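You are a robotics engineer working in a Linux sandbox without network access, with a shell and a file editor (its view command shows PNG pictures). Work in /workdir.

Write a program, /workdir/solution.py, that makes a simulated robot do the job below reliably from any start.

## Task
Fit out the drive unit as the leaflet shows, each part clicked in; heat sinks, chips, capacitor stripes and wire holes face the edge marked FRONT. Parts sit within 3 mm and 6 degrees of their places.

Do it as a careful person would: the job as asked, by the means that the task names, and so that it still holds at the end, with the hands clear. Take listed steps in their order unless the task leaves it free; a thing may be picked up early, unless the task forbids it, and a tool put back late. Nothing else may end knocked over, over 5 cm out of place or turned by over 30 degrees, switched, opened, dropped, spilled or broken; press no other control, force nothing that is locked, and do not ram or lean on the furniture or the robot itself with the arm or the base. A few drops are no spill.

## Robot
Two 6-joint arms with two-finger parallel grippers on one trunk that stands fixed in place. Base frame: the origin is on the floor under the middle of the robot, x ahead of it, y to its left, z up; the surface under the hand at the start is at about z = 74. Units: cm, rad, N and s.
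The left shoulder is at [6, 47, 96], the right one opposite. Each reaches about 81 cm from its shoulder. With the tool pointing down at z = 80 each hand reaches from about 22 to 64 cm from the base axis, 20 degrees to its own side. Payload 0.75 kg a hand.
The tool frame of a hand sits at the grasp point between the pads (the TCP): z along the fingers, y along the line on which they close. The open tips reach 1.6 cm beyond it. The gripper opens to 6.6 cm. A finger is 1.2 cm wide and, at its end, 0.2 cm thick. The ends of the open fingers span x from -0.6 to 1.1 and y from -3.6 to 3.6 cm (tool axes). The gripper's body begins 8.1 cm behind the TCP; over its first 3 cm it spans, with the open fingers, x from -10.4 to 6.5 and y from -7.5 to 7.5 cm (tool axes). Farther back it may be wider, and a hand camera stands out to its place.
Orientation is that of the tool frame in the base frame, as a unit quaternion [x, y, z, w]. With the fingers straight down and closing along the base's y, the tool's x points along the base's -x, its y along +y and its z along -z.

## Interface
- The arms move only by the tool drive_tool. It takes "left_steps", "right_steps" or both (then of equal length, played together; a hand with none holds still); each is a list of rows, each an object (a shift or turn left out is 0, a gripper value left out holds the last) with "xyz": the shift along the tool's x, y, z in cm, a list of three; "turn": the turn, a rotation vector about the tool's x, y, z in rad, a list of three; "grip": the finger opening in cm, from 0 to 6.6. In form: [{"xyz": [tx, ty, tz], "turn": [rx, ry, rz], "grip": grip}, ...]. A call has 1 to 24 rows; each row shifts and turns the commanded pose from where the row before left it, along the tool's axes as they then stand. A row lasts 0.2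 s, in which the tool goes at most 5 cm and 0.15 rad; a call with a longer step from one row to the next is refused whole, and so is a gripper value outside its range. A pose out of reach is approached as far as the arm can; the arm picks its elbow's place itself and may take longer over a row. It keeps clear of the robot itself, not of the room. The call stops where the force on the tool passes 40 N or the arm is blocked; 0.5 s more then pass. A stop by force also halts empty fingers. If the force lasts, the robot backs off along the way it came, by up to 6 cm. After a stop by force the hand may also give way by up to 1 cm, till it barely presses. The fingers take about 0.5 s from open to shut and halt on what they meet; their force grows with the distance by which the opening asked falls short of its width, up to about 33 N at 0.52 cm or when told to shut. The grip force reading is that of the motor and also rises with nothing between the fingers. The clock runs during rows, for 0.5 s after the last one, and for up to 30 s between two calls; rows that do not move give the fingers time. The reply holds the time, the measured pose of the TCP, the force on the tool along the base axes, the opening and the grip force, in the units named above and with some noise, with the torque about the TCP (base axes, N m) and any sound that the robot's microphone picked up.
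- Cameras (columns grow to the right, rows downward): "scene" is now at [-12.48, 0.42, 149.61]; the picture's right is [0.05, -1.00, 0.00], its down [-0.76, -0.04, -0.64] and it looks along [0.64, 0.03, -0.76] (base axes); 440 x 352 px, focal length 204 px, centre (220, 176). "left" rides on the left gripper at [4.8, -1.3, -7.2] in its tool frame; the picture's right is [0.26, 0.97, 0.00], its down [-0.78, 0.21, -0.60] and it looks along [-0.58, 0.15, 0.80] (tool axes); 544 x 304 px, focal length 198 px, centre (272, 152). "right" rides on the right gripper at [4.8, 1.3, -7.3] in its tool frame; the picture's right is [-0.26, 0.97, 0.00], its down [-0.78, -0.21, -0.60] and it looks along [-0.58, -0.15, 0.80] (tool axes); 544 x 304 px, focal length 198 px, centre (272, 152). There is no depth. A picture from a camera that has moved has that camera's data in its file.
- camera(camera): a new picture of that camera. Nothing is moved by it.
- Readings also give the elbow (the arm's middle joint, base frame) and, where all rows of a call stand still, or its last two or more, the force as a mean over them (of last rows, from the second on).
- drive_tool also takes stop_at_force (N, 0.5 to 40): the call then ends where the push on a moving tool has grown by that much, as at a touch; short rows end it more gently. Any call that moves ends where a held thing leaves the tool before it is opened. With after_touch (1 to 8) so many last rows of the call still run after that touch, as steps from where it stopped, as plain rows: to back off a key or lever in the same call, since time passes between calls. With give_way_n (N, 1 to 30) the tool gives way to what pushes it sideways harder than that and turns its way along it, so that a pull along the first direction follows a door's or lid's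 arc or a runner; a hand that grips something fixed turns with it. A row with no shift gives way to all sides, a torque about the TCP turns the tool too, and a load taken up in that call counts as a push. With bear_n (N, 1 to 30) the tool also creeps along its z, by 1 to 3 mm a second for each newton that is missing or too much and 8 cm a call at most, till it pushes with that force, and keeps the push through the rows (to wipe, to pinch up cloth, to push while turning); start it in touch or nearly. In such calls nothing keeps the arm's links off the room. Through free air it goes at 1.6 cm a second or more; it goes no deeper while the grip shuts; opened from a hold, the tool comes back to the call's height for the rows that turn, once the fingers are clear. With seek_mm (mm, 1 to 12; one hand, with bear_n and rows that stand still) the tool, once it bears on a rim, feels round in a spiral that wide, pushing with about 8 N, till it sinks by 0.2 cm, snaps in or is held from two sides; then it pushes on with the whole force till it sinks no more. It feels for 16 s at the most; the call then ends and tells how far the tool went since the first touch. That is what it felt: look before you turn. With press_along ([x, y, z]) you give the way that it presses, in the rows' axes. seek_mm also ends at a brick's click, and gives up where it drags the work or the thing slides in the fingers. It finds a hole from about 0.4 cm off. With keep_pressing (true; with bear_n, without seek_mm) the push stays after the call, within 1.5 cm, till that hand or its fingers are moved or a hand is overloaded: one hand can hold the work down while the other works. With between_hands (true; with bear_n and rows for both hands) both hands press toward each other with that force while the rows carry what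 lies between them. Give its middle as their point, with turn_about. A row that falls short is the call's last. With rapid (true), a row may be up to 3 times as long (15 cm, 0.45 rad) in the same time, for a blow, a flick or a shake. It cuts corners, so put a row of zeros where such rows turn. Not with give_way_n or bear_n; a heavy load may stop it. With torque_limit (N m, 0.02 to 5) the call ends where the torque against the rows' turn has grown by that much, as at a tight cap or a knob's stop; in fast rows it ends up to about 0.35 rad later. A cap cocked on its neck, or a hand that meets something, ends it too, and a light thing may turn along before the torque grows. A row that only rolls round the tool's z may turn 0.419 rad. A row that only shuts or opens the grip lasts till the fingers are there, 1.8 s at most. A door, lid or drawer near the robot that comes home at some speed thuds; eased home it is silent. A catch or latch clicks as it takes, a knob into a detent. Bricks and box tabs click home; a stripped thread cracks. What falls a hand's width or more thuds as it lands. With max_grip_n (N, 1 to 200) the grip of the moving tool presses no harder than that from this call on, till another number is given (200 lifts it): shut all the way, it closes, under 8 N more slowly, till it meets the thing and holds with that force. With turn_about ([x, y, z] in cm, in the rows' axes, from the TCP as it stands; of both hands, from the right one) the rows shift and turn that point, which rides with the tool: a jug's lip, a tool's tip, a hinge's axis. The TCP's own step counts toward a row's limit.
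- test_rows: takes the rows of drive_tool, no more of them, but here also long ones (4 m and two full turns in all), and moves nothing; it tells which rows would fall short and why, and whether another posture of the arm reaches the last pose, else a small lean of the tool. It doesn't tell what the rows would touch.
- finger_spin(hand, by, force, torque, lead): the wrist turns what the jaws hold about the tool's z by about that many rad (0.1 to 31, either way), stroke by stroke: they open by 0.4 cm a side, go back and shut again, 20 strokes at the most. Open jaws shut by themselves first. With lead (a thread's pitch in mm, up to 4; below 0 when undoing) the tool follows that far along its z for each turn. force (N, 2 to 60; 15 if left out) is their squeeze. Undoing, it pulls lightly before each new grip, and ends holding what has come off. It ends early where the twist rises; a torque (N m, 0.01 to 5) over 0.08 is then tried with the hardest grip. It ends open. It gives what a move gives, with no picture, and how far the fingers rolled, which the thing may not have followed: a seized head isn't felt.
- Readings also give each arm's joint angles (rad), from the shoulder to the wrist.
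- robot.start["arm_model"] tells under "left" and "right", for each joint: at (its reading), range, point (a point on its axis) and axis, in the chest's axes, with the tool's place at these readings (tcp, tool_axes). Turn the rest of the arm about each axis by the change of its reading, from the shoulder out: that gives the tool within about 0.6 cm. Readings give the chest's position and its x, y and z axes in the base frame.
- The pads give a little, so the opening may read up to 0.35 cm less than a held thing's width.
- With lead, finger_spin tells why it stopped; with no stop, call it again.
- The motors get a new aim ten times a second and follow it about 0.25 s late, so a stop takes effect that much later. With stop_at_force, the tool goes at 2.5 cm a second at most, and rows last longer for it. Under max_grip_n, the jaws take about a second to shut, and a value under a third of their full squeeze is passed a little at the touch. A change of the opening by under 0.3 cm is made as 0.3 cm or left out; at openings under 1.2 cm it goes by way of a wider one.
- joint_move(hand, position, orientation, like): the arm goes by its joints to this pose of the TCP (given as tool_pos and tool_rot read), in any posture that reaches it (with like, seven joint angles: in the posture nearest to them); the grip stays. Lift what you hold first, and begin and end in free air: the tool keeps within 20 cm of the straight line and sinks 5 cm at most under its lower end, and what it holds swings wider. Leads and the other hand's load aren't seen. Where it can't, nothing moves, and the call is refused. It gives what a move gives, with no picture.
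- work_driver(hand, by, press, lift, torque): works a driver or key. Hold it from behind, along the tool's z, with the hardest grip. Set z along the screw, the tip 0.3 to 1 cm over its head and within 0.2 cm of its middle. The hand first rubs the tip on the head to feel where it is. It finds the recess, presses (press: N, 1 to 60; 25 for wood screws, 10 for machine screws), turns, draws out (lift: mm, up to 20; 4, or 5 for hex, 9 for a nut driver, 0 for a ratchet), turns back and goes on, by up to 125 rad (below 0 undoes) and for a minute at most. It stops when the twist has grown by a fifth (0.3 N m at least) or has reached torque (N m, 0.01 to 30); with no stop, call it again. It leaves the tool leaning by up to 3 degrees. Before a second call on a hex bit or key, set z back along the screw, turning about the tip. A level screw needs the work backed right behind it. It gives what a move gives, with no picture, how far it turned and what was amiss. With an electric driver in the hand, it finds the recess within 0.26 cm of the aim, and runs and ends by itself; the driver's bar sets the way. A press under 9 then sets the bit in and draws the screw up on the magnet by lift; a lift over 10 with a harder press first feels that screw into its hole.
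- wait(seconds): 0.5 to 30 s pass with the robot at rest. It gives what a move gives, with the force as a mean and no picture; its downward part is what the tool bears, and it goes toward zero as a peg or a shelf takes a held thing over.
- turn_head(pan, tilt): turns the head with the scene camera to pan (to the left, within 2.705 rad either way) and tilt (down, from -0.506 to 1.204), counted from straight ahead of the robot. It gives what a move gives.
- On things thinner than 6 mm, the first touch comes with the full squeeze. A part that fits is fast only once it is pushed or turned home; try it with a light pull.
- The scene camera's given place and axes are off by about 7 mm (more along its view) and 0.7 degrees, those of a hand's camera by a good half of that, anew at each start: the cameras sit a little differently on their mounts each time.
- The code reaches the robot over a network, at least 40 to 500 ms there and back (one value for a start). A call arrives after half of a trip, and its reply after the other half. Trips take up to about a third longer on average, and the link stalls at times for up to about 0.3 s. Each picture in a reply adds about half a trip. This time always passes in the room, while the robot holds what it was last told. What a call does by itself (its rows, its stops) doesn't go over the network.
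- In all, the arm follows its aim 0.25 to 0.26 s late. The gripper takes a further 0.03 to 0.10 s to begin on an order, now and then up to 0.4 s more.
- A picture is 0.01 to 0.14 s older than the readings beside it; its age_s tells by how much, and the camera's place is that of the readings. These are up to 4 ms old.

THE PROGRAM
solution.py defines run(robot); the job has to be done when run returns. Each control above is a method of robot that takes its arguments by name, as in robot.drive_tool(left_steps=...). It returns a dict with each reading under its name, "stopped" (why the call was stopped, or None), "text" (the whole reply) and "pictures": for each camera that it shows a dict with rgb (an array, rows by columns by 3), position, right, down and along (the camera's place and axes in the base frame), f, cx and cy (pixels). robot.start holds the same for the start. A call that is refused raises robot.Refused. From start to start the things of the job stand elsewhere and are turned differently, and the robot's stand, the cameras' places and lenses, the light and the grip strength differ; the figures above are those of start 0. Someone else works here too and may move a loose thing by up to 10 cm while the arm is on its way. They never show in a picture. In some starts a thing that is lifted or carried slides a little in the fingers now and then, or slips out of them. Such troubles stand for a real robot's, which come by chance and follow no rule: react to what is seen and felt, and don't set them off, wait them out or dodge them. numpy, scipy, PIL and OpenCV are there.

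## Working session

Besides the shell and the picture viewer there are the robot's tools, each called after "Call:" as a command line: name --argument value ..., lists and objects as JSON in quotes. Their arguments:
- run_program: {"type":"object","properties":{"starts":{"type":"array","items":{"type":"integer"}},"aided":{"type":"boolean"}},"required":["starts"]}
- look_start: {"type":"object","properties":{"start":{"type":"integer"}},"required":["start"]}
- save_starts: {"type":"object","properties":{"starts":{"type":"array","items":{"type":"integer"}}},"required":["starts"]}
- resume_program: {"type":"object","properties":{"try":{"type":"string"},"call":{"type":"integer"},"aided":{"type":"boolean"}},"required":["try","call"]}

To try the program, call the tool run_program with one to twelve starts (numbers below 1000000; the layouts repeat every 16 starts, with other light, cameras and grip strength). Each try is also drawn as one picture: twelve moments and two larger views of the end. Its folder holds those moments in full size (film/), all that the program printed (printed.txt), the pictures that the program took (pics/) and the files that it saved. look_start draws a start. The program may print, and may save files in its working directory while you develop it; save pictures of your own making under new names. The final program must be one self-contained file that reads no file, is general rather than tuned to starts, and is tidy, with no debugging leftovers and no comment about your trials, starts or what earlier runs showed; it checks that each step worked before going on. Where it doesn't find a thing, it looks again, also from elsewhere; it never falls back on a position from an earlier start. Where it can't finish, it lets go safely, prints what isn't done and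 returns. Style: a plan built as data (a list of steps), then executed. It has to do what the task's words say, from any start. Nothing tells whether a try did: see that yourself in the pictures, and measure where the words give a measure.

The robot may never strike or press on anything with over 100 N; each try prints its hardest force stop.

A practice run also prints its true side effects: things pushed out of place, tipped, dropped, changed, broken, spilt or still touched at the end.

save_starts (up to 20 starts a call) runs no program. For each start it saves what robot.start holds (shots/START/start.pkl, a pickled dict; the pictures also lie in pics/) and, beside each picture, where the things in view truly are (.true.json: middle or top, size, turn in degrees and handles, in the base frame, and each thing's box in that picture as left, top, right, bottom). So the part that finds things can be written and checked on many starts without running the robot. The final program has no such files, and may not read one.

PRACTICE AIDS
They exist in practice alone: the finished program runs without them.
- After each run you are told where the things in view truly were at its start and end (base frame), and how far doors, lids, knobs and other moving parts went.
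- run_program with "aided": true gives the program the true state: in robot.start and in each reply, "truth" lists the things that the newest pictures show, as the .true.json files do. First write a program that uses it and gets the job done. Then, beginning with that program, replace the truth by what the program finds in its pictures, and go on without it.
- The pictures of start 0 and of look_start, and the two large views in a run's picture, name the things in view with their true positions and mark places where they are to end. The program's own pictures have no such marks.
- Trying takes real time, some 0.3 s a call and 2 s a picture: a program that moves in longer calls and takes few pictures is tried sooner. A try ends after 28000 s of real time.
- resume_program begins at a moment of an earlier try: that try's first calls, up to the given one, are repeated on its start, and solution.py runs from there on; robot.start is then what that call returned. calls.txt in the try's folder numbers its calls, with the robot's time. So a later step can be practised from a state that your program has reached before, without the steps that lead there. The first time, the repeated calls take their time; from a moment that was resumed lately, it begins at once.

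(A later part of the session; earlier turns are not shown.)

```bash
cd /workdir && head -150 runs/011_start1/log.txt | cut -c1-330
```

```text
10 17   board 0.83 0.61 [-0.64 -0.    0.28 -0.63 -0.45  1.22]
10 17   board 0.73 1.57 [ 0.13  0.1   0.04  0.43 -0.14  0.05]
10 17   board 0.81 1.25 [-0.02  0.11  0.    0.13 -0.34 -0.08]
19 33   board 0.85 1.1 [-0.25 -0.99 -0.36 -2.8   0.41  0.72]
19 33   board 0.8 1.66 [-0.09 -0.02  0.01 -0.51  0.16 -0.08]
19 33   board 0.74 0.67 [ 0.02 -0.03 -0.05 -0.25  0.17 -0.01]
20 37 STEP Step(part='power card', x=-10.0, y=7.2) cpu 2.52
21 37  look at [23.15 41.76 75.5 ] 0
23 39   blob [23.55 42.64 75.5 ] ('red fuse', array([24.35, 42.65, 74.1 ]), 'up', array([0., 1., 0.]), 0.93, np.float32(3.9), 1)
23 39  look at [43.   21.73 76.8 ] 0
25 43   tray 0.17 [-0.62  0.53  0.09 -0.6  -0.46 -0.14]
25 43   blob [48.77 25.12 76.8 ] ('power card', array([47.54, 24.78, 76.83]), 'up', array([-0.04,  0.03,  1.  ]), 0.91, np.float32(2.2), 1)
25 43   blob [42.46 21.57 76.8 ] ('control card', array([42.07, 21.72, 77.02]), 'up', array([-0.01, -0.  ,  1.  ]), 0.82, np.float32(2.0), 5)
25 43   blob [48.49 18.19 76.8 ] ('power card', array([47.37, 17.99, 77.22]), 'up', array([-0.05,  0.01,  1.  ]), 0.85, np.float32(1.7), 2)
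25 43  look at [58.07 20.59 75.5 ] 0
27 46   blob [57.37 20.44 75.5 ] ('relay', array([57.13, 20.68, 75.94]), 'up', array([-0.01, -0.01,  1.  ]), 0.89, np.float32(3.7), 1)
27 46  look at [61.7 15.9 75.5] 0
29 48   blob [53.29 15.9  75.5 ] None
29 48  look at [53.   14.75 75.5 ] 0
31 50   blob [51.2  2.5 77.9] ('power card', array([51.09,  2.44, 78.98]), 'up', array([-0.99,  0.03,  0.1 ]), 0.52, np.float32(2.5), 1)
31 50   blob [60.84 15.55 75.5 ] ('relay', array([60.3 , 15.93, 75.85]), 'up', array([-0.01, -0.01,  1.  ]), 0.88, np.float32(3.7), 1)
31 50   blob [41.24 12.4  75.5 ] ('yellow fuse', array([40.28, 11.9 , 73.87]), 'up', array([-0.01,  1.  , -0.03]), 0.94, np.float32(3.8), 1)
31 50   blob [53.38 15.52 75.5 ] ('blue fuse', array([53.21, 15.05, 74.  ]), 'up', array([0.01, 1.  , 0.  ]), 0.94, np.float32(4.0), 1)
31 50  look at [39.89 11.4  75.5 ] 0
33 53   tray 0.34 [-0.41  0.5   0.12  0.82 -0.24  0.47]
33 53   blob [39.26  1.38 77.9 ] ('power card', array([38.93,  5.16, 80.27]), 'up', array([1.  , 0.09, 0.01]), 0.43, np.float32(1.1), 1)
33 53   blob [40.94 13.28 75.9 ] None
33 53  look at [24.72 -2.77 75.5 ] 0
35 58   gone power card [51.09  2.44 78.98]
35 58   blob [24.93 -2.13 75.5 ] ('relay', array([24.79, -2.49, 76.04]), 'up', array([-0., -0.,  1.]), 0.89, np.float32(3.4), 1)
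35 58   blob [36.44 -7.23 77.9 ] None
35 58  look at [ 27.59 -16.99  75.5 ] 0
37 60   blob [ 28.41 -17.04  75.5 ] ('choke', array([ 28.7 , -16.94,  75.21]), 'up', array([0.  , 0.01, 1.  ]), 0.79, np.float32(3.0), 1)
37 60  look at [ 47.69 -18.01  75.5 ] 0
39 63   blob [ 48.81 -17.49  75.5 ] ('2-way terminal block', array([ 48.68, -17.54,  75.35]), 'up', array([ 0.01, -0.  ,  1.  ]), 0.91, np.float32(3.4), 1)
39 63  look at [ 55.21 -21.1   75.5 ] 0
41 65   blob [ 56.08 -30.66  75.5 ] ('capacitor', array([ 55.8 , -30.29,  76.02]), 'up', array([-0.02, -0.  ,  1.  ]), 0.94, np.float32(3.9), 1)
41 65   blob [ 56.4  -20.19  75.5 ] ('capacitor', array([ 55.77, -20.22,  76.01]), 'up', array([ 0., -0.,  1.]), 0.94, np.float32(3.1), 1)
41 65   blob [53.61 -7.78 78.7 ] None
41 65  look at [ 32.56 -32.14  75.5 ] 0
43 69   blob [ 39.95 -37.06  75.5 ] ('5-way terminal block', array([ 39.95, -37.13,  75.14]), 'up', array([-0.01, -0.  ,  1.  ]), 0.87, np.float32(3.5), 1)
43 69   blob [ 33.61 -32.01  75.5 ] ('3-way terminal block', array([ 33.5 , -32.03,  75.4 ]), 'up', array([-0.01,  0.  ,  1.  ]), 0.91, np.float32(3.8), 1)
43 69  look at [ 27.17 -32.86  75.5 ] 0
45 71   blob [ 28.19 -33.12  75.5 ] ('choke', array([ 28.43, -33.01,  75.17]), 'up', array([ 0.01, -0.  ,  1.  ]), 0.77, np.float32(3.0), 1)
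45 71  look at [ 49.66 -45.95  75.5 ] 0
47 74   blob [ 51.05 -45.71  75.5 ] ('4-way terminal block', array([ 50.99, -45.67,  75.39]), 'up', array([-0.01,  0.  ,  1.  ]), 0.9, np.float32(3.7), 1)
47 74  plan 0 0.15 pick 0.07 skew 0.0 left close[0. 1. 0.] along[ 0.  0. -1.] tip[ 0.  -0.5  3.4]
50 78   wanted ('power card', 0.9, np.float32(2.5), array([ 0.05, -0.02, -0.13, -0.29,  1.64, -1.45]), 1)
51 81   settle [ 0.    0.05 -0.38] [-0.05 -0.03  0.27]
51 81   settle [ 0.01  0.14 -2.68] [-0.05 -0.03  0.27]
52 82   settle [ 0.12  0.02 -0.06] [ 0.06 -0.11 -0.35]
53 83   settle [-0.07  0.11  0.04] [ 0.22  0.05 -0.18]
54 84   settle [ 0.01 -0.13  0.1 ] [-0.2  -0.19  0.12]
55 85   settle [ 0.06 -0.07  0.15] [-0.2  -0.03  0.13]
57 87   shut 1.12 1.24 [-0.25 -0.19 -0.17 -0.37  0.37 -0.15]
59 89   hold 1.12 firm 0.81 2055 [ 0.17 -0.02 -0.09 -0.14 -1.32 -0.22] loose 0.84 2251 [ 0.56 -0.04 -0.28 -0.73 -4.37 -0.68]
59 89  move 0 0.08 0
61 94   hold 1.12 firm 0.77 1601 [ 0.03 -0.01 -0.02  0.03 -0.19  0.08] loose 0.82 1800 [ 0.37 -0.01 -0.21 -0.31 -2.86 -0.37]
61 94   board 0.78 3.75 [-0.84 -0.49  0.03  0.42 -0.19  0.5 ]
61 94   settle [-1.06 -0.8  -4.12] [-0.13  0.3  -0.62]
62 96   settle [ 0.09 -0.2   0.19] [ 0.12 -0.03 -0.23]
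63 96   hold 1.12 firm 0.77 1669 [ 0.03  0.01 -0.02 -0.01 -0.25  0.03] loose 0.85 2024 [ 0.31  0.04 -0.16  0.1  -2.49 -0.28]
63 96   board 0.74 9.26 [ 0.    0.12 -0.04 -0.5   0.22 -0.  ]
63 96   settle [ 0.05 -0.11 -0.94] [ 0.84  0.54 -0.18]
64 98   settle [-0.05  0.03  0.04] [0.15 0.19 0.28]
64 98   over [ 0.04 -0.04  1.31  0.16 -0.19  0.27]
65 116    << ['the left tool went since the first touch: [-0.39, -0.44, -0.58]']
65 116   pressed [-0.27 -0.29  0.15  1.65 -0.44  0.15] [0.6, 0.6, 11.1] 1.15
66 118   lag [0.49 0.52 3.09]
66 118 SETBACK the power card did not click in
66 118  move 0 0.08 0
68 118   hold 1.12 firm 0.62 1140 [-0.11 -0.    0.03  0.07 -0.21  0.13] loose 0.83 1865 [  1.03   0.14   0.1    1.52 -12.09  -0.34]
68 118   SLID
68 118   board 0.74 0.82 [-0.   -0.04 -0.04 -0.05  0.17  0.04]
68 118   settle [-0.77  0.5  -3.13] [ 2.27 13.24 -0.1 ]
69 121   settle [-0.21  0.15 -0.3 ] [-0.49  0.15 -0.26]
70 122   settle [ 0.06 -0.09 -0.  ] [ 0.19 -0.07 -0.06]
71 122   hold 1.12 firm 0.75 1930 [-0.01 -0.    0.02 -0.04 -0.02  0.13] loose 0.75 1882 [-0.14 -0.07  0.07 -0.91  1.31  0.73]
71 122   board 0.79 7.27 [ 0.05  0.06 -0.06 -0.34  0.41  0.04]
71 122   settle [ 0.14  0.02 -1.09] [0.41 0.24 0.11]
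72 124   settle [ 0.13 -0.05  0.02] [ 0.14 -0.    0.43]
73 125   settle [-0.09  0.05  0.05] [-0.14  0.22 -0.18]
74 126   settle [-0.03  0.13  0.02] [-0.26 -0.14 -0.08]
75 127   settle [ 0.22 -0.31  0.35] [ 0.64 -0.34  0.15]
76 128   over [-0.    0.02  1.35  0.21  0.    0.16]
77 147    << ['the left tool went since the first touch: [-0.23, 0.17, -0.09]']
77 147   pressed [ 0.52 -0.93 -0.49 -2.36 -1.88  2.22] [-5.9, 9.4, 8.8] 1.12
78 149   lag [0.82 0.65 7.51]
78 149 SETBACK the power card did not click in
78 149  move 0 0.17 0
80 150   hold 1.12 firm 0.76 2059 [ 0.03  0.03 -0.01 -0.12  0.27 -0.22] loose 0.74 2101 [-0.44 -0.15  0.18 -1.97  5.12  0.35]
80 150   board 0.79 6.0 [-0.02  0.06 -0.04 -0.44  0.19 -0.02]
80 150   settle [0.47 0.59 1.68] [1.42 0.78 0.78]
81 152   settle [ 0.15 -0.21  0.5 ] [ 0.23 -0.32  0.18]
82 154   settle [ 0.04 -0.19  0.11] [ 0.24 -0.2   0.06]
83 154   hold 1.12 firm 0.77 2063 [-0.01 -0.   -0.01 -0.08  0.15  0.01] loose 0.72 1887 [-0.34  0.25  0.19  3.16  3.53  0.05]
83 154   board 0.79 1.75 [-0.01  0.03 -0.08 -0.05  0.25  0.03]
83 154   settle [ 0.06 -0.2  -0.93] [-0.09 -0.27 -0.04]
84 155   settle [-0.24  0.23 -0.59] [-0.56  0.17 -0.09]
85 156   settle [-0.    0.08  0.29] [0.23 0.09 0.12]
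86 158   settle [ 0.19 -0.34  0.33] [ 0.35 -0.37  0.14]
87 159   settle [-0.11 -0.03 -0.15] [-0.22  0.07 -0.05]
88 160   over [ 0.16 -0.32  1.75 -0.34 -0.3   0.02]
89 178    << ['the left tool went since the first touch: [-0.04, 0.15, -0.05]']
89 178   pressed [ 0.38 -0.64 -0.47 -2.34 -1.17 -0.09] [10.8, -14.2, 8.2] 1.12
90 181   lag [ 1.08 -0.03 10.38]
90 181 SETBACK the power card did not click in
90 181  move 0 0.17 0
92 182   hold 1.24 firm 0.44 886 [ 0.13 -0.08 -0.13  0.18  0.24 -0.35] loose 0.6 1871 [-0.01 -0.06  0.57  1.6  -4.1  -1.12]
92 182   SLID
92 182   board 0.79 26.32 [-0.07  0.18 -0.06 -0.38 -0.   -0.52]
92 182   settle [-0.11  0.55  1.68] [1.08 5.61 0.9 ]
93 184   settle [ 0.64 -0.01  1.32] [ 0.4   0.16 -1.31]
94 186   settle [ 0.51 -0.53  0.8 ] [ 0.94 -0.83 -0.05]
95 187   settle [ 0.2  -0.44  0.23] [ 0.63 -0.12  0.35]
96 188   settle [-0.38  0.29 -0.37] [-0.49  0.53 -0.08]
98 189   hold 1.12 firm 0.39 515 [ 0.03  0.03 -0.04 -0.12  0.09 -0.03] loose 0.55 1136 [-0.23 -0.03  0.03 -2.03  3.17  0.18]
98 189   SLID
98 189   board 0.79 7.17 [-0.04  0.06 -0.07 -0.17 -0.06 -0.28]
98 189   settle [ 0.16  0.11 -1.03] [-2.28 -3.48 -0.52]
99 191   settle [ 0.21 -0.09  0.11] [ 0.36 -0.56  0.86]
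100 192   settle [ 0.09 -0.04  0.36] [0.17 0.12 0.26]
101 193   settle [-0.2   0.   -0.14] [-0.28  0.46  0.08]
102 194   settle [-0.16  0.19 -0.29] [-0.35  0.21 -0.28]
103 195   over [-0.01 -0.09  1.22  0.1   0.11  0.1 ]
104 213    << ['the left tool went since the first touch: [0.0, 0.01, -0.12]']
104 213   pressed [ 0.03 -0.05  0.58 -0.31  0.01  0.5 ] [9.8, -9.1, 8.2] 1.12
105 215   lag [ 1.24 -0.18 11.07]
105 215 SETBACK the power card did not click in
105 215 STEP Step(part='power card', x=-3.4, y=7.2) cpu 14.13
105 215  move 2 8.34 626
105 215  meeting 1.01 [37.65 14.41 83.54]
107 218   hold 1.12 firm 0.42 -214 [-0.    0.01  0.04 -0.16  0.1  -0.01] loose 0.87 1418 [-0.47 -0.02 -0.23 -0.84 11.08  0.92]
107 218   SLID
110 226   offered 0.78 [-0.12 -0.22  0.26 -1.31 -0.46 -0.81]
111 228   settle [ 0.11 -0.07  0.1 ] [-0.34  0.06 -0.5 ]
112 228   offered 0.71 [ 0.06  0.02  0.03 -0.04  0.02  0.04]
113 230   settle [ 0.03 -0.14 -0.01] [-0.23 -0.26  0.33]
114 231   settle [0.02 0.05 0.13] [0.04 0.34 0.1 ]
115 232   settle [-0.07  0.04  0.03] [0.18 0.01 0.08]
116 233   shut 1.12 1.24 [-0.04  0.01  0.01  0.17  0.06  0.03]
120 239   hold 1.12 firm 0.57 512 [ 0.06 -0.01 -0.08 -0.19  0.44  0.35] loose 0.57 468 [ 0.15  0.02 -0.18 -0.45  0.86  0.73]
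120 239  move 1 4.51 747
120 239  meeting 1.0 [26.83 12.01 82.78]
125 252   hold 1.12 firm 0.78 790 [ 0.04  0.03 -0.04  0.07  0.13  0.26] loose 0.74 698 [ 0.33  0.06 -0.2  -0.48 -2.03 -0.48]
127 256   offered 0.95 [ 0.11 -0.03 -0.34 -0.27  0.93 -0.74]
128 258   settle [ 0.65 -2.52  0.42] [-4.85  4.23  1.44]
129 260   settle [ 0.13 -0.3   0.1 ] [ 1.68  1.47 -0.54]
130 261   settle [ 0.51  0.39 -0.49] [ 0.65 -1.1  -0.7 ]
131 262   settle [-0.41  0.15  0.2 ] [ 0.09 -0.28  0.3 ]
```

```bash
cd /workdir && cat tmp/exp1.py; cut -c1-300 runs/009_start7/log.txt | head -80; grep -h -A1 '<<' runs/011_start*/log.txt | cut -c1-250 | head -120
```

```text
def tru(name,p):
    c=[t for t in REC.truth if tname(t['name'])==name]
    if not c:return None
    return min(c,key=lambda t:norm(np.array(t['centre'])-p))
def show(t): return None if t is None else (t['centre'],t['yaw'],t['tilt'],t['foot_top_z'])
def settle(B,arm,pose,point=TIP,tol=.05,n=6,ztol=.12):
    for i in range(n):
        e=carry(pose,point)-carry(arm.pose,point);r=dstep(arm.pose,pose)[3:]
        LOG('  settle',e,r,'lag',arm.aim[:3,3]-arm.reading[:3,3],REC.last[arm.name+'_contact_force'])
        if norm(e[:2])<tol and abs(e[2])<ztol and norm(r)<1:break
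        B.glide(arm,pose,1.)
def inhand(E,arm,tag):
    v=E.view(arm);T=inverse(arm.mount)@arm.hold;pr=belief(arm.hold[:3,:3],(.3,.15,.3),(.08,.1,.05))
    F=Fit(v,arm.part.shape,T,(2,2,1,1),pr);h=arm.mount@F.pose
    LOG(' inhand',tag,F.match,'change(part axes)',dstep(arm.hold,h),'sd',np.sqrt(np.diag(np.linalg.inv(F.info+pr)))/[1,1,1,DEG,DEG,DEG],'gap',arm.gap,REC.last[arm.name+'_grip_force']);arm.hold=h
    v.im=overlay(v,arm.part.shape,F.pose);return v
ZC=dict(card=1.3,relay=1.1,capacitor=1.4,choke=.7,fuse=.9,block=.8)
def one(B,E,R,step,mode):
    kind=KINDS[step.part];S=kind.shape;best=(1e9,)
    for part in [p for p in R.parts if p.name==step.part and p.up]:
        boxes=R.boxes(part)
        for arm in B.arms:
            for yaw in ((0,180) if kind.sort=='card' else (0,90,180,270)):
                for lean in range(-45,46,15):
                    G=rot_z(yaw*DEG)@rot_y(lean*DEG)@DOWN;c=np.array([0,S.middle[1],S.high[2]-ZC[kind.sort]])
                    G=pose_of(c+G[:,2]*.5-G@TIP,G);w=(S.high-S.low)[int(yaw%180==0)]
                    for k in range(kind.turns):
                        seat=seat_of(step)@pose_of(rot=rot_z(2*np.pi*k/kind.turns))
                        P=np.array([part.pose@G,part.pose@G@pose_of((0,0,-4)),shifted(part.pose@G,7*Z),R.board@seat@G,shifted(R.board@seat@G,5*Z)])
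                        if slack(arm.joints_for(P)).min()<0 or clearance(boxes,placed(P,hand_balls(arm.side,round(min(6.6,w+1.4),1)))).min()<.1:continue
                        cost=abs(lean)+w
                        if cost<best[0]:best=(cost,part,arm,G,w,seat,yaw,lean)
    if len(best)==1:LOG('no route',step);return
    _,part,arm,G,w,seat,yaw,lean=best;LOG('STEP',step,arm.name,yaw,lean,w,mode)
    o=B.other(arm)
    if apart(o.pose,park(o))[0]>4:B.travel(o,park(o))
    B.travel(arm,part.pose@G@pose_of((0,0,-5)),min(6.6,w+2.5))
    v=E.view(arm);T=inverse(v.pose)@part.pose;cover=None
    if kind.sort=='card':cover=carry(inverse(v.pose)@R.tray,oblong(0,0,(21,21),1.3)[None])
    F=Fit(v,S,slide(v,S,T,2,16)[1],(2,2,1,1),belief(part.pose[:3,:3],(.5,.5,.15),(.01,.03 if cover is not None else .01,.1)),T);SAVE('pre',overlay(v,S,F.pose))
    LOG(' seen',F.match,dstep(part.pose,v.pose@F.pose));part.pose=v.pose@F.pose
    B.glide(arm,part.pose@G@pose_of((0,0,-1)),grip=min(6.6,w+1.4));settle(B,arm,part.pose@G,tol=.1)
    B.grip(arm,0);arm.part=part;R.parts.remove(part);arm.hold=inverse(arm.pose)@part.pose
    LOG(' gripped',arm.gap,dstep(inverse(G),arm.hold))
    B.glide(arm,shifted(arm.pose,7*Z));SAVE('lift',inhand(E,arm,'lift').im)
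    rim=kind.socket.top-FLOOR
    B.travel(arm,shifted(R.board@seat@inverse(arm.hold),(rim+4)*Z))
    board=R.board
    for hgt in(1.2,.5,None):
        v=inhand(E,arm,hgt);b=E.sight_board(v,carry(inverse(arm.mount)@arm.hold,S.quads))
        if b is not None:board=b
        SAVE('hover',overlay(v,board_shape(R.filled),v.board_fit.pose,im=v.im,col=(255,255,0)))
        LOG(' board',v.board_fit.match,b is not None,'local-global at seat',dstep(R.board@seat,board@seat),'part in seat',dstep(board@seat,arm.pose@arm.hold),show(tru(step.part,arm.pose[:3,3])))
        if hgt is None:break
        goal=shifted(board@seat@inverse(arm.hold),(rim+hgt)*Z)
        settle(B,arm,goal,arm.hold[:3,3],n=1 if hgt>1 else 7,ztol=.25)
    down=(-arm.pose[2,:3]).tolist()
    def rep(tag):LOG(' ',tag,dstep(board@seat,arm.pose@arm.hold),REC.last[arm.name+'_contact_force'],'lag?',arm.aim[:3,3]-arm.reading[:3,3])
    if mode=='seek':
        B.drive(arm,[arm.aim]*2,bear_n=25,seek_mm=3,press_along=down);rep('seek')
    elif mode=='bear':
        B.drive(arm,[arm.aim]*15,bear_n=25,press_along=down);rep('bear')
    else:
        try:
            for i in range(14):
                r=B.drive(arm,[shifted(arm.aim,-.2*Z*k) for k in(1,2)]);rep('plain')
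                if 'click' in r['text']:break
        except Setback as e:rep('stop')
    B.drive(arm,[arm.aim]*2);rep('after')
    SAVE('in',inhand(E,arm,'in').im);rep('vis');LOG('  truth',show(tru(step.part,arm.pose[:3,3])),show(tru('drive unit',0)))
    if mode!='plain':arm.aim=arm.reading
    else:B.drive(arm,B.line(arm.aim,arm.reading,1.5))
    B.grip(arm,min(6.6,w+1.));rep('open');arm.part=None
    B.drive(arm,B.line(arm.aim,shifted(arm.aim@pose_of((0,0,-3)),3*Z),1.5));LOG('  lag after',arm.aim[:3,3]-arm.reading[:3,3])
    SAVE('end',E.view(arm).rgb);LOG('  truth',show(tru(step.part,arm.pose[:3,3])),show(tru('drive unit',0)),'seat',(R.board@seat)[:3,3])
    R.filled+=(step,)
def park(arm): return pose_of((30,40*arm.side,96),DOWN)
def setup(robot):
    global REC
    REC=robot=Rec(robot);R=Room();B=Body(robot,R);E=Eyes(B);th=list(robot.seen)
    b=[t for t in th if t['name']=='drive unit'][0];E.put_board(pose_of((*b['centre'][:2],74),rot_z(b['yaw']*DEG)));E.doubt[30:,30:]=np.diag([.05,.05,.005])**2
    c=[t for t in th if t['name']=='control card'][0]['centre'];R.tray=pose_of((c[0]-3.3,c[1]+3,74),rot_z(-90*DEG))
    R.leaflet=box_of(pose_of((c[0]+20,-5,74),rot_y(20*DEG)),(0,-24,0),(3,24,32))
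    for t in th:
        if t['name']!='drive unit':
            n=tname(t['name']);Q=rot_z(t['yaw']*DEG);m=KINDS[n].shape.middle*(0,0,1);p=Part(n,pose_of(t['centre']-Q@m,Q),True);p.up=t['tilt']<5
            if not any(norm(p.middle-q.middle)<1 for q in R.parts):R.parts.append(p)
    for arm in B.arms:B.travel(arm,park(arm))
    for arm in B.arms:
        V=[E.view(arm)];d=R.board[:3,3]-arm.shoulder;a=np.arctan2(d[1],d[0]);r=min(norm(d[:2]),56)
        for spin,dr,z,tilt in((0,0,92,10),(70,-3,86,0),(-70,-2,87,15)):
            B.travel(arm,pose_of((*(arm.shoulder+rot_z(a)@X*(r+dr))[:2],z),rot_z(a)@rot_y(-tilt*DEG)@rot_z(spin*DEG)@DOWN));V.append(E.view(arm))
        m=arm.mount;arm.find_mount(V);LOG(arm.name,'mount',arm.mount[:3,3]-m[:3,3],dstep(m,arm.mount)[3:])
        for v in V[1:]:
            E.set_up(v);b=E.sight_board(v);LOG(' cal',v.board_fit.match,b is not None,arm.errors[:6]/DEG,arm.errors[6:12]);im=overlay(v,board_shape(),v.board_fit.pose)
            f=cv2.resize(arm.fingers(v),None,fx=2,fy=2);im[(f>.3)&(f<.8)]=(0,255,255);SAVE('cal%d'%V.index(v),im)
        B.travel(arm,park(arm))
    return B,E,R
def run(robot):
    B,E,R=setup(robot);k=int(robot.start['pictures']['scene']['f']*10)
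    for i,step in enumerate(PLAN):
        if KINDS[step.part].sort=='fuse':continue
        try:one(B,E,R,step,('seek','bear','plain')[(i+k)%3])
        except Setback as e:
            LOG('SETBACK',e)
            for arm in B.arms:
                B.grip(arm,4);arm.part=None
                if arm.pose[2,3]<88:B.drive(arm,B.line(arm.aim,shifted(arm.aim,6*Z),1.5))
9 20 left mount [-0.16  0.15  0.46] [ 0.06  0.05 -0.  ]
9 20  cal 0.8 True [-0.38  0.46  0.23  3.99  0.57 -0.35] [-0.17 -0.52 -0.25 -0.02 -0.01  0.02]
9 20  cal 0.74 True [-0.41  0.5   0.23  4.02  0.67 -0.47] [-0.17 -0.57 -0.21 -0.01  0.01  0.02]
9 20  cal 0.7 True [-0.44  0.55  0.21  4.09  0.58 -0.53] [-0.14 -0.55 -0.15  0.03  0.01  0.03]
17 40 right mount [ 0.28  0.01 -0.26] [ 0.2  -0.07  0.08]
17 40  cal 0.77 True [-0.59  0.07 -0.14  1.73  1.78  0.68] [ 0.66  0.05  0.16 -0.03 -0.01 -0.01]
17 40  cal 0.67 True [-0.55  0.04 -0.11  1.7   1.65  0.75] [ 0.7   0.05  0.16  0.03 -0.   -0.01]
17 40  cal 0.74 True [-0.55  0.24  0.11  1.79  1.11  0.72] [ 0.64  0.08  0.43  0.13 -0.05 -0.  ]
18 44 STEP Step(part='power card', x=-10.0, y=7.2) left 0 0 1.24 plain
20 48  seen 0.94 [-0.13  0.18 -0.55  2.43  0.05 -0.24]
21 51   settle [-0.53  0.29 -1.4 ] [ 0.62  0.3  -0.32] lag [-0.35  0.26 -0.81] [1.6, -0.3, 3.0]
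22 52   settle [ 0.    0.15 -0.03] [ 0.18  0.17 -0.19] lag [-0.34  0.41 -0.85] [3.1, 0.0, 3.5]
23 54   settle [0.07 0.05 0.14] [-0.07  0.09 -0.04] lag [-0.28  0.45 -0.71] [-0.6, 0.4, 1.3]
24 55   settle [ 0.09 -0.04  0.18] [-0.15  0.01 -0.04] lag [-0.2   0.4  -0.53] [-1.8, 0.4, 1.7]
25 56   settle [ 0.2  -0.14  0.18] [-0.56 -0.09  0.13] lag [-0.02  0.28 -0.34] [-3.5, 1.4, 0.8]
26 57   settle [ 0.18 -0.18  0.15] [-0.36 -0.58  0.12] lag [ 0.16  0.12 -0.18] [-3.4, 1.4, 1.1]
28 60  gripped 1.11 [-0.02  0.07  0.13  0.14 -0.17  0.04]
30 62  inhand lift 0.83 change(part axes) [ 0.07 -0.    0.04  0.63  0.11 -0.05] sd [0.01 0.01 0.01 0.17 0.12 0.08] gap 1.11 32.2
32 66  inhand 1.2 0.9 change(part axes) [-0.05 -0.09  0.01 -1.03  0.34  0.05] sd [0.02 0.01 0.01 0.16 0.13 0.08] gap 1.1 32.3
32 66  board 0.69 True local-global at seat [-0.06 -0.02 -0.06 -0.04  0.04 -0.07] part in seat [-0.04  0.14  5.39 -0.35  0.33  0.09] ([36.2, 5.7, 84.8], -89.0, 1, [82.2, 87.4])
32 66   settle [-0.15 -0.04 -3.29] [-0.35 -0.33  0.09] lag [-0.06 -0.19 -0.38] [-6.1, 9.4, -2.3]
34 69  inhand 0.5 0.91 change(part axes) [ 0.04  0.07 -0.01  0.72 -0.28 -0.01] sd [0.01 0.01 0.01 0.14 0.1  0.07] gap 1.1 31.5
34 69  board 0.69 True local-global at seat [ 0.   -0.02 -0.03 -0.15  0.02 -0.04] part in seat [ 0.32  0.21  2.47  0.69 -0.41 -0.05] ([36.2, 5.4, 81.9], -89.0, 1, [79.2, 84.5])
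34 69   settle [-0.22  0.32 -1.07] [ 0.69  0.41 -0.06] lag [-0.21  0.15 -0.81] [1.2, -1.2, 3.0]
35 72   settle [0.11 0.02 0.18] [ 0.24  0.18 -0.18] lag [-0.09  0.16 -0.63] [-2.7, 2.9, 1.5]
36 73   settle [ 0.13 -0.22  0.2 ] [-0.14 -0.4   0.02] lag [ 0.04 -0.02 -0.41] [-6.9, 7.5, 0.0]
37 74   settle [ 0.04 -0.01  0.06] [-0.31 -0.1   0.04] lag [ 0.05 -0.02 -0.36] [-2.5, 3.3, 1.4]
38 74  inhand None 0.86 change(part axes) [-0.01 -0.    0.01 -0.01  0.03  0.02] sd [0.01 0.01 0.01 0.16 0.1  0.09] gap 1.1 32.1
38 74  board 0.72 True local-global at seat [-0.02 -0.03 -0.01  0.03  0.04 -0.15] part in seat [ 0.01 -0.02  1.33 -0.51  0.09  0.2 ] ([36.1, 5.7, 80.8], -89.0, 0, [78.2, 83.4])
39 76   plain [ 0.21  0.17  1.28 -0.21 -0.4   0.18] [-1.4, 3.3, 1.7] lag? [-0.12  0.13 -0.71]
40 78   plain [ 0.15  0.14  0.74 -0.37 -0.08  0.15] [-0.9, 2.4, 1.1] lag? [-0.11  0.1  -0.57]
41 79   plain [ 0.17  0.12  0.66 -0.37 -0.08  0.15] [-1.8, 3.6, 5.1] lag? [-0.09  0.12 -0.89]
42 80   plain [ 0.15  0.08  0.45 -0.38 -0.09  0.12] [-1.7, 3.4, 9.5] lag? [-0.06  0.1  -1.08]
43 82   plain [ 0.18  0.07  0.24 -0.31 -0.18  0.1 ] [-2.4, 3.6, 11.8] lag? [-0.05  0.12 -1.27]
44 83   plain [ 0.18  0.11 -0.07 -0.25 -0.28  0.15] [-2.9, 4.0, 12.1] lag? [-0.09  0.11 -1.36]
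45 84    << ['heard: snap']
45 84   plain [ 0.21  0.11 -0.23 -0.25 -0.28  0.14] [-4.3, 6.8, 19.0] lag? [-0.09  0.14 -1.6 ]
46 86   plain [ 0.22  0.13 -0.24 -0.25 -0.28  0.14] [-4.8, 8.7, 24.6] lag? [-0.11  0.15 -1.99]
47 87   plain [ 0.23  0.15 -0.25 -0.17 -0.36  0.13] [-8.0, 11.2, 27.4] lag? [-0.13  0.15 -2.38]
48 88   plain [ 0.25  0.16 -0.27 -0.11 -0.61  0.12] [-9.6, 13.6, 31.7] lag? [-0.14  0.15 -2.76]
49 90   plain [ 0.27  0.2  -0.27 -0.04 -0.7   0.11] [-13.1, 18.5, 32.5] lag? [-0.18  0.16 -3.16]
50 91   plain [ 0.38  0.25 -0.38  0.19 -0.95  0.09] [-10.5, 16.0, 32.8] lag? [-0.21  0.24 -3.45]
51 93    << ['stopped in row 2 (left hand): the force on the tool passed its limit at 40 N (the readings are from after the stop); the commanded pose is now the measured one']
51 93   stop [ 0.42  0.17 -0.45  0.19 -1.12  0.15] [-3.7, 4.3, 1.9] lag? [0. 0. 0.]
52 94   after [ 0.42  0.17 -0.45  0.19 -1.12  0.15] [-0.3, -0.1, 3.4] lag? [0. 0. 0.]
53 94  inhand in 0.9 change(part axes) [-0.31 -0.15  0.27 -2.39  1.98  0.21] sd [0.01 0.01 0.01 0.16 0.09 0.08] gap 1.12 32.1
53 94   vis [ 0.11  0.02 -0.18 -2.21  0.86  0.34] [-0.3, -0.1, 3.4] lag? [0. 0. 0.]
53 94   truth ([36.2, 5.6, 79.3], -89.0, 2, [76.6, 81.9]) ([29.8, -4.5, 76.0], -89.0, 0, [74.0, 77.9])
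55 97   open [ 0.16  0.07 -0.18 -2.05  0.69  0.33] [0.5, -1.4, 0.4] lag? [-0.04  0.04  0.  ]
56 99   lag after [ 0.32 -0.2   1.72]
57 99   truth ([36.2, 5.6, 79.3], -89.0, 2, [76.6, 81.9]) ([29.8, -4.5, 76.0], -89.0, 0, [74.0, 77.9]) seat [36.67  5.67 76.6 ]
57 99 STEP Step(part='power card', x=-3.4, y=7.2) left 0 0 1.24 seek
59 102  seen 0.95 [-0.02  0.49 -0.49  1.48  0.3  -0.19]
60 105   settle [-0.6   0.26 -2.43] [ 1.66  1.05 -0.09] lag [-0.46  0.33 -0.73] [1.7, -1.0, 3.0]
61 107   settle [0.09 0.   0.07] [ 0.07  0.08 -0.18] lag [-0.37  0.33 -0.66] [-0.8, -0.5, 2.7]
62 108  gripped 1.11 [-0.01  0.11  0.09 -0.09 -0.08  0.18]
64 111  inhand lift 0.76 change(part axes) [ 0.11 -0.14  0.02 -0.75 -0.26 -1.42] sd [0.02 0.02 0.01 0.23 0.16 0.12] gap 1.11 31.5
66 115  inhand 1.2 0.89 change(part axes) [-0.08  0.05  0.04  1.2   0.39  1.58] sd [0.02 0.01 0.01 0.14 0.13 0.08] gap 1.11 32.0
66 115  board 0.61 True local-global at seat [ 0.01  0.01  0.01 -0.15  0.06 -0.12] part in seat [-0.12 -0.04  5.54  1.79 -0.03  1.43] ([36.1, -0.9, 84.9], -88.0, 2, [82.2, 87.5])
66 115   settle [ 0.02 -0.11 -3.44] [1.79 0.03 1.43] lag [ 0.05 -0.01 -0.6 ] [-4.3, 6.8, 0.8]
68 118  inhand 0.5 0.88 change(part axes) [ 0.06  0.03 -0.03  0.2  -0.42 -0.13] sd [0.02 0.01 0.01 0.17 0.13 0.09] gap 1.11 32.1
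68 118  board 0.69 True local-global at seat [ 0.    0.01 -0.02 -0.14  0.22 -0.23] part in seat [ 0.1   0.1   1.87  0.03 -0.46  0.29] ([36.3, -1.0, 81.3], -89.0, 0, [78.7, 83.9])
68 118   settle [-0.1   0.11 -0.47] [0.03 0.46 0.28] lag [-0.06  0.06 -0.37] [-8.0, 13.0, -1.0]
69 120   settle [-0.15  0.08 -0.17] [0.11 0.38 0.26] lag [-0.2   0.11 -0.55] [-5.0, 9.1, -0.3]
70 121   settle [-0.15  0.06 -0.13] [0.11 0.22 0.11] lag [-0.35  0.15 -0.68] [0.0, 1.7, 0.6]
71 122   settle [-0.01 -0.01  0.11] [ 0.04 -0.02 -0.07] lag [-0.35  0.14 -0.57] [3.4, -3.7, 2.7]
72 122  inhand None 0.88 change(part axes) [ 0.01  0.01 -0.    0.1  -0.08 -0.02] sd [0.02 0.02 0.01 0.25 0.17 0.09] gap 1.11 32.0
72 122  board 0.71 True local-global at seat [ 0.04  0.06  0.07 -0.07  0.08 -0.29] part in seat [-0.08 -0.07  1.17  0.07  0.08  0.06] ([36.2, -0.9, 80.6], -89.0, 0, [78.0, 83.2])
73 128    << ['the left tool went since the first touch: [0.05, -0.02, -0.61]', 'heard: snap', 'stopped in row 2 (left hand): it sank and bears again, or is held from two sides; the commanded pose is now the measured one']
73 128 SETBACK stopped in row 2 (left hand): it sank and bears again, or is held from two sides; the commanded pose is now the measured one
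76 133 STEP Step(part='power card', x=3.2, y=7.2) left 0 -15 1.24 bear
78 136  seen 0.88 [-0.05  0.7  -0.37  2.06  0.62  0.27]
79 138   settle [-0.44 -0.11 -2.65] [ 1.53  1.4  -0.25] lag [-0.14  0.3  -0.94] [2.4, -1.2, 2.6]
80 140   settle [ 0.27 -0.21  0.31] [-0.18 -0.41 -0.19] lag [ 0.12  0.11 -0.62] [-5.9, 4.4, 1.6]
81 142   settle [ 0.09 -0.04  0.22] [-0.16 -0.25 -0.09] lag [ 0.21  0.08 -0.4 ] [-3.1, 1.7, 2.5]
82 143   settle [0.06 0.01 0.21] [-0.15 -0.1   0.07] lag [ 0.26  0.1  -0.18] [-2.0, 2.1, 1.1]
83 144   settle [0.04 0.01 0.19] [-0.13 -0.11  0.15] lag [0.3  0.11 0.01] [-3.1, 1.3, -0.9]
84 145   settle [ 0.13 -0.01  0.18] [-0.37 -0.21  0.19] lag [0.41 0.12 0.19] [-2.3, 0.9, -0.4]
86 148  gripped 1.11 [-0.09  0.01  0.11  0.07 -0.03  0.03]
88 150  inhand lift 0.88 change(part axes) [ 0.11  0.   -0.01 -0.18 -1.   -0.26] sd [0.02 0.01 0.01 0.13 0.1  0.08] gap 1.1 31.6
65 116    << ['the left tool went since the first touch: [-0.39, -0.44, -0.58]']
65 116   pressed [-0.27 -0.29  0.15  1.65 -0.44  0.15] [0.6, 0.6, 11.1] 1.15
--
77 147    << ['the left tool went since the first touch: [-0.23, 0.17, -0.09]']
77 147   pressed [ 0.52 -0.93 -0.49 -2.36 -1.88  2.22] [-5.9, 9.4, 8.8] 1.12
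--
89 178    << ['the left tool went since the first touch: [-0.04, 0.15, -0.05]']
89 178   pressed [ 0.38 -0.64 -0.47 -2.34 -1.17 -0.09] [10.8, -14.2, 8.2] 1.12
--
104 213    << ['the left tool went since the first touch: [0.0, 0.01, -0.12]']
104 213   pressed [ 0.03 -0.05  0.58 -0.31  0.01  0.5 ] [9.8, -9.1, 8.2] 1.12
--
152 305    << ['the left tool went since the first touch: [0.39, 0.03, -0.74]', 'stopped in row 2 (left hand): it sank and bears again, or is held from two sides; the commanded pose is now the measured one']
152 305   pressed [ 0.53 -0.08 -2.27 -0.99  2.5  -0.  ] [8.0, -8.2, 4.9] 1.12
--
162 322    << ['the left tool went since the first touch: [-0.24, 0.16, -0.99]', 'stopped in row 2 (left hand): it sank and bears again, or is held from two sides; the commanded pose is now the measured one']
162 322   pressed [-0.02 -0.04 -2.37 -0.75 -0.3  -0.67] [-8.6, 10.0, -0.2] 1.12
--
173 346    << ['the left tool went since the first touch: [0.23, -0.24, -0.41]']
173 346   pressed [ 1.2  -1.37 -3.6  -2.2  -1.33 -1.51] [-5.1, 7.4, 8.5] 1.12
--
187 382    << ['the left tool went since the first touch: [0.2, 0.16, -0.02]']
187 382   pressed [ 0.21 -0.23 -2.71 -0.23  0.06  1.43] [-7.4, 11.1, 11.7] 1.12
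--
190 391    << ["left hand out of reach, approached as far as the arm can: row 1 (row 1: the arm would meet the robot's body; short by 0.8 cm and 0.14 rad)"]
191 391   hold 1.12 firm 0.28 -328 [ 0.01 -0.01 -0.01  0.04  0.01  0.06] loose 0.44 83 [ 0.2   0.67  0.09  2.19 -3.09  1.08]
--
196 405    << ['stopped in row 14 (left hand): the force on the tool passed its limit at 48 N (the readings are from after the stop); the commanded pose is now the measured one']
196 405 SETBACK stopped in row 14 (left hand): the force on the tool passed its limit at 48 N (the readings are from after the stop); the commanded pose is now the measured one
--
273 563    << ['the left tool went since the first touch: [0.92, 0.51, -0.02]']
273 563   pressed [ 1.07  0.17 -0.46 -0.87 -0.48 -0.1 ] [-6.9, 11.4, 9.5] 1.12
--
283 592    << ['the left tool went since the first touch: [0.13, -0.17, -0.01]']
283 592   pressed [ 0.72 -1.56  0.21 -3.49 -2.13 -0.44] [8.5, -9.0, 11.0] 1.12
--
297 627    << ['the left tool went since the first touch: [-0.01, -0.18, -0.05]']
297 627   pressed [ 0.26 -0.85  0.09 -2.54 -1.41  2.41] [0.4, 2.7, 10.8] 1.12
--
299 631    << ['stopped in row 5 (left hand): the force on the tool passed its limit at 50 N (the readings are from after the stop); the commanded pose is now the measured one']
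299 631 SETBACK stopped in row 5 (left hand): the force on the tool passed its limit at 50 N (the readings are from after the stop); the commanded pose is now the measured one
--
309 661    << ['the left tool went since the first touch: [0.17, -0.21, -0.01]']
309 661   pressed [ 0.57 -1.19 -0.08 -2.66 -1.42 -0.86] [3.2, -5.4, 13.7] 1.12
--
320 692    << ['the left tool went since the first touch: [0.02, -0.02, -0.02]']
320 692   pressed [ 0.58 -1.14  0.01 -3.06 -1.01 -0.59] [-10.4, 13.9, 11.7] 1.12
--
335 729    << ['the left tool went since the first touch: [0.06, 0.0, -0.02]']
335 729   pressed [ 0.54 -0.83 -0.24 -0.98 -1.4  -0.78] [-5.2, 11.6, 8.4] 1.12
--
337 733    << ['stopped in row 6 (left hand): the force on the tool passed its limit at 41 N (the readings are from after the stop); the commanded pose is now the measured one']
337 733 SETBACK stopped in row 6 (left hand): the force on the tool passed its limit at 41 N (the readings are from after the stop); the commanded pose is now the measured one
--
345 750    << ['the left tool went since the first touch: [0.53, -0.34, -0.55]', 'stopped in row 2 (left hand): it sank and bears again, or is held from two sides; the commanded pose is now the measured one']
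345 750   pressed [ 1.19 -0.83 -2.14 -1.76 -1.55  0.13] [4.4, -8.3, 3.0] 1.1
--
352 776    << ['the left tool went since the first touch: [0.1, 0.0, 0.02]']
352 776   pressed [ 0.3  -0.32 -0.71 -1.34 -0.82  0.43] [9.8, -13.2, 9.9] 1.1
--
363 807    << ['the left tool went since the first touch: [0.1, -0.16, 0.01]']
363 807   pressed [ 0.17 -0.5  -0.7  -1.01 -0.54 -0.67] [-11.8, 14.1, 11.0] 1.1
--
374 840    << ['the left tool went since the first touch: [0.12, -0.18, 0.01]']
374 840   pressed [ 0.58 -1.14 -0.67 -2.6  -1.21  0.73] [-10.8, 14.4, 9.7] 1.1
--
377 847    << ['stopped in row 13 (left hand): the force on the tool passed its limit at 40 N (the readings are from after the stop); the commanded pose is now the measured one']
377 847 SETBACK stopped in row 13 (left hand): the force on the tool passed its limit at 40 N (the readings are from after the stop); the commanded pose is now the measured one
--
411 912    << ['the right tool went since the first touch: [0.09, -0.01, -0.05]']
411 912   pressed [ 0.68  0.61  0.77  2.   -1.54 -0.68] [-13.6, -13.2, 9.9] 2.34
--
423 943    << ['the right tool went since the first touch: [-0.12, -0.11, -0.08]']
423 943   pressed [ 0.66  0.51  0.8   2.79 -2.86 -1.48] [8.1, 4.1, 7.3] 2.34
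--
437 979    << ['the right tool went since the first touch: [0.03, 0.03, -0.14]']
437 979   pressed [ 1.19  1.01  0.72  2.98 -3.8   0.83] [3.4, 3.1, 12.5] 2.34
--
439 983    << ['stopped in row 5 (right hand): the force on the tool passed its limit at 40 N (the readings are from after the stop); the commanded pose is now the measured one']
439 983 SETBACK stopped in row 5 (right hand): the force on the tool passed its limit at 40 N (the readings are from after the stop); the commanded pose is now the measured one
--
450 997    << ['right hand out of reach, approached as far as the arm can: row 2 (row 2: joint 2 at its end (1 is at the shoulder); short by 0.3 cm and 0.0 rad)']
450 997   settle [0.72 0.69 0.76] [ 0.01 -0.67 -0.26]
--
454 1018    << ['right hand out of reach, approached as far as the arm can: row 2 (row 2: joint 2 at its end (1 is at the shoulder); short by 0.0 cm and 0.0 rad)', 'the right tool went since the first touch: [-0.19, -0.28, -0.08]']
454 1018   pressed [-1.17 -1.15 -0.24  0.51 -0.67  0.15] [5.3, 5.8, 9.6] 2.32
--
507 1116    << ['the right tool went since the first touch: [-0.23, -0.05, -0.04]']
507 1116   pressed [ 0.75  0.52  0.81  2.45 -3.29 -1.63] [-6.7, -8.9, 11.8] 2.32
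--
521 1146    << ['the right tool went since the first touch: [0.6, -0.8, -0.02]']
521 1146   pressed [ 1.18 -0.44  0.81  1.84 -2.58  0.09] [-3.3, -1.9, 12.9] 2.32
--
536 1183    << ['the right tool went since the first touch: [-0.58, -0.09, -0.05]']
536 1183   pressed [-0.12  0.31  0.05  2.45 -3.52 -3.62] [16.8, 10.0, 9.8] 2.32
--
551 1221    << ['the right tool went since the first touch: [-0.24, 0.21, -0.09]']
551 1221   pressed [-0.02  0.38  0.07  0.68 -1.67  0.08] [8.5, 0.2, 13.4] 2.34
--
566 1260    << ['the right tool went since the first touch: [-0.13, 0.37, -0.03]']
566 1260   pressed [ 0.34  0.62  0.7   1.57 -1.31 -0.52] [-1.7, 0.8, 11.4] 2.34
--
569 1269    << ['stopped in row 5 (right hand): the force on the tool passed its limit at 40 N (the readings are from after the stop); the commanded pose is now the measured one']
569 1269 SETBACK stopped in row 5 (right hand): the force on the tool passed its limit at 40 N (the readings are from after the stop); the commanded pose is now the measured one
--
579 1304    << ['the right tool went since the first touch: [0.03, -0.14, -0.07]']
579 1304   pressed [ 0.83  0.12 -1.05  1.55 -2.13 -2.76] [-6.5, -9.2, 10.6] 2.36
--
593 1328    << ['the right tool went since the first touch: [0.03, -0.28, -0.78]', 'stopped in row 2 (right hand): it sank and bears again, or is held from two sides; the commanded pose is now the measured one']
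593 1328   pressed [-0.17 -0.35 -1.92  1.01 -0.8  -0.39] [4.7, 5.0, 1.4] 2.36
--
656 1439    << ['the right tool went since the first touch: [-0.43, 0.17, -0.21]']
656 1439   pressed [ 0.22 -0.26  1.07 -0.47  0.38  0.54] [3.2, 0.2, 7.9] 2.59
--
667 1475    << ['the right tool went since the first touch: [-0.03, -0.03, -0.05]']
667 1475   pressed [-0.08  0.63  0.9   2.4   1.82 -2.07] [-10.4, -10.8, 12.0] 2.57
--
676 1504    << ['the right tool went since the first touch: [-0.45, -0.02, -0.38]']
676 1504   pressed [-0.49 -0.04  1.09  0.55 -0.22  1.18] [3.0, 12.8, 10.6] 2.56
--
```

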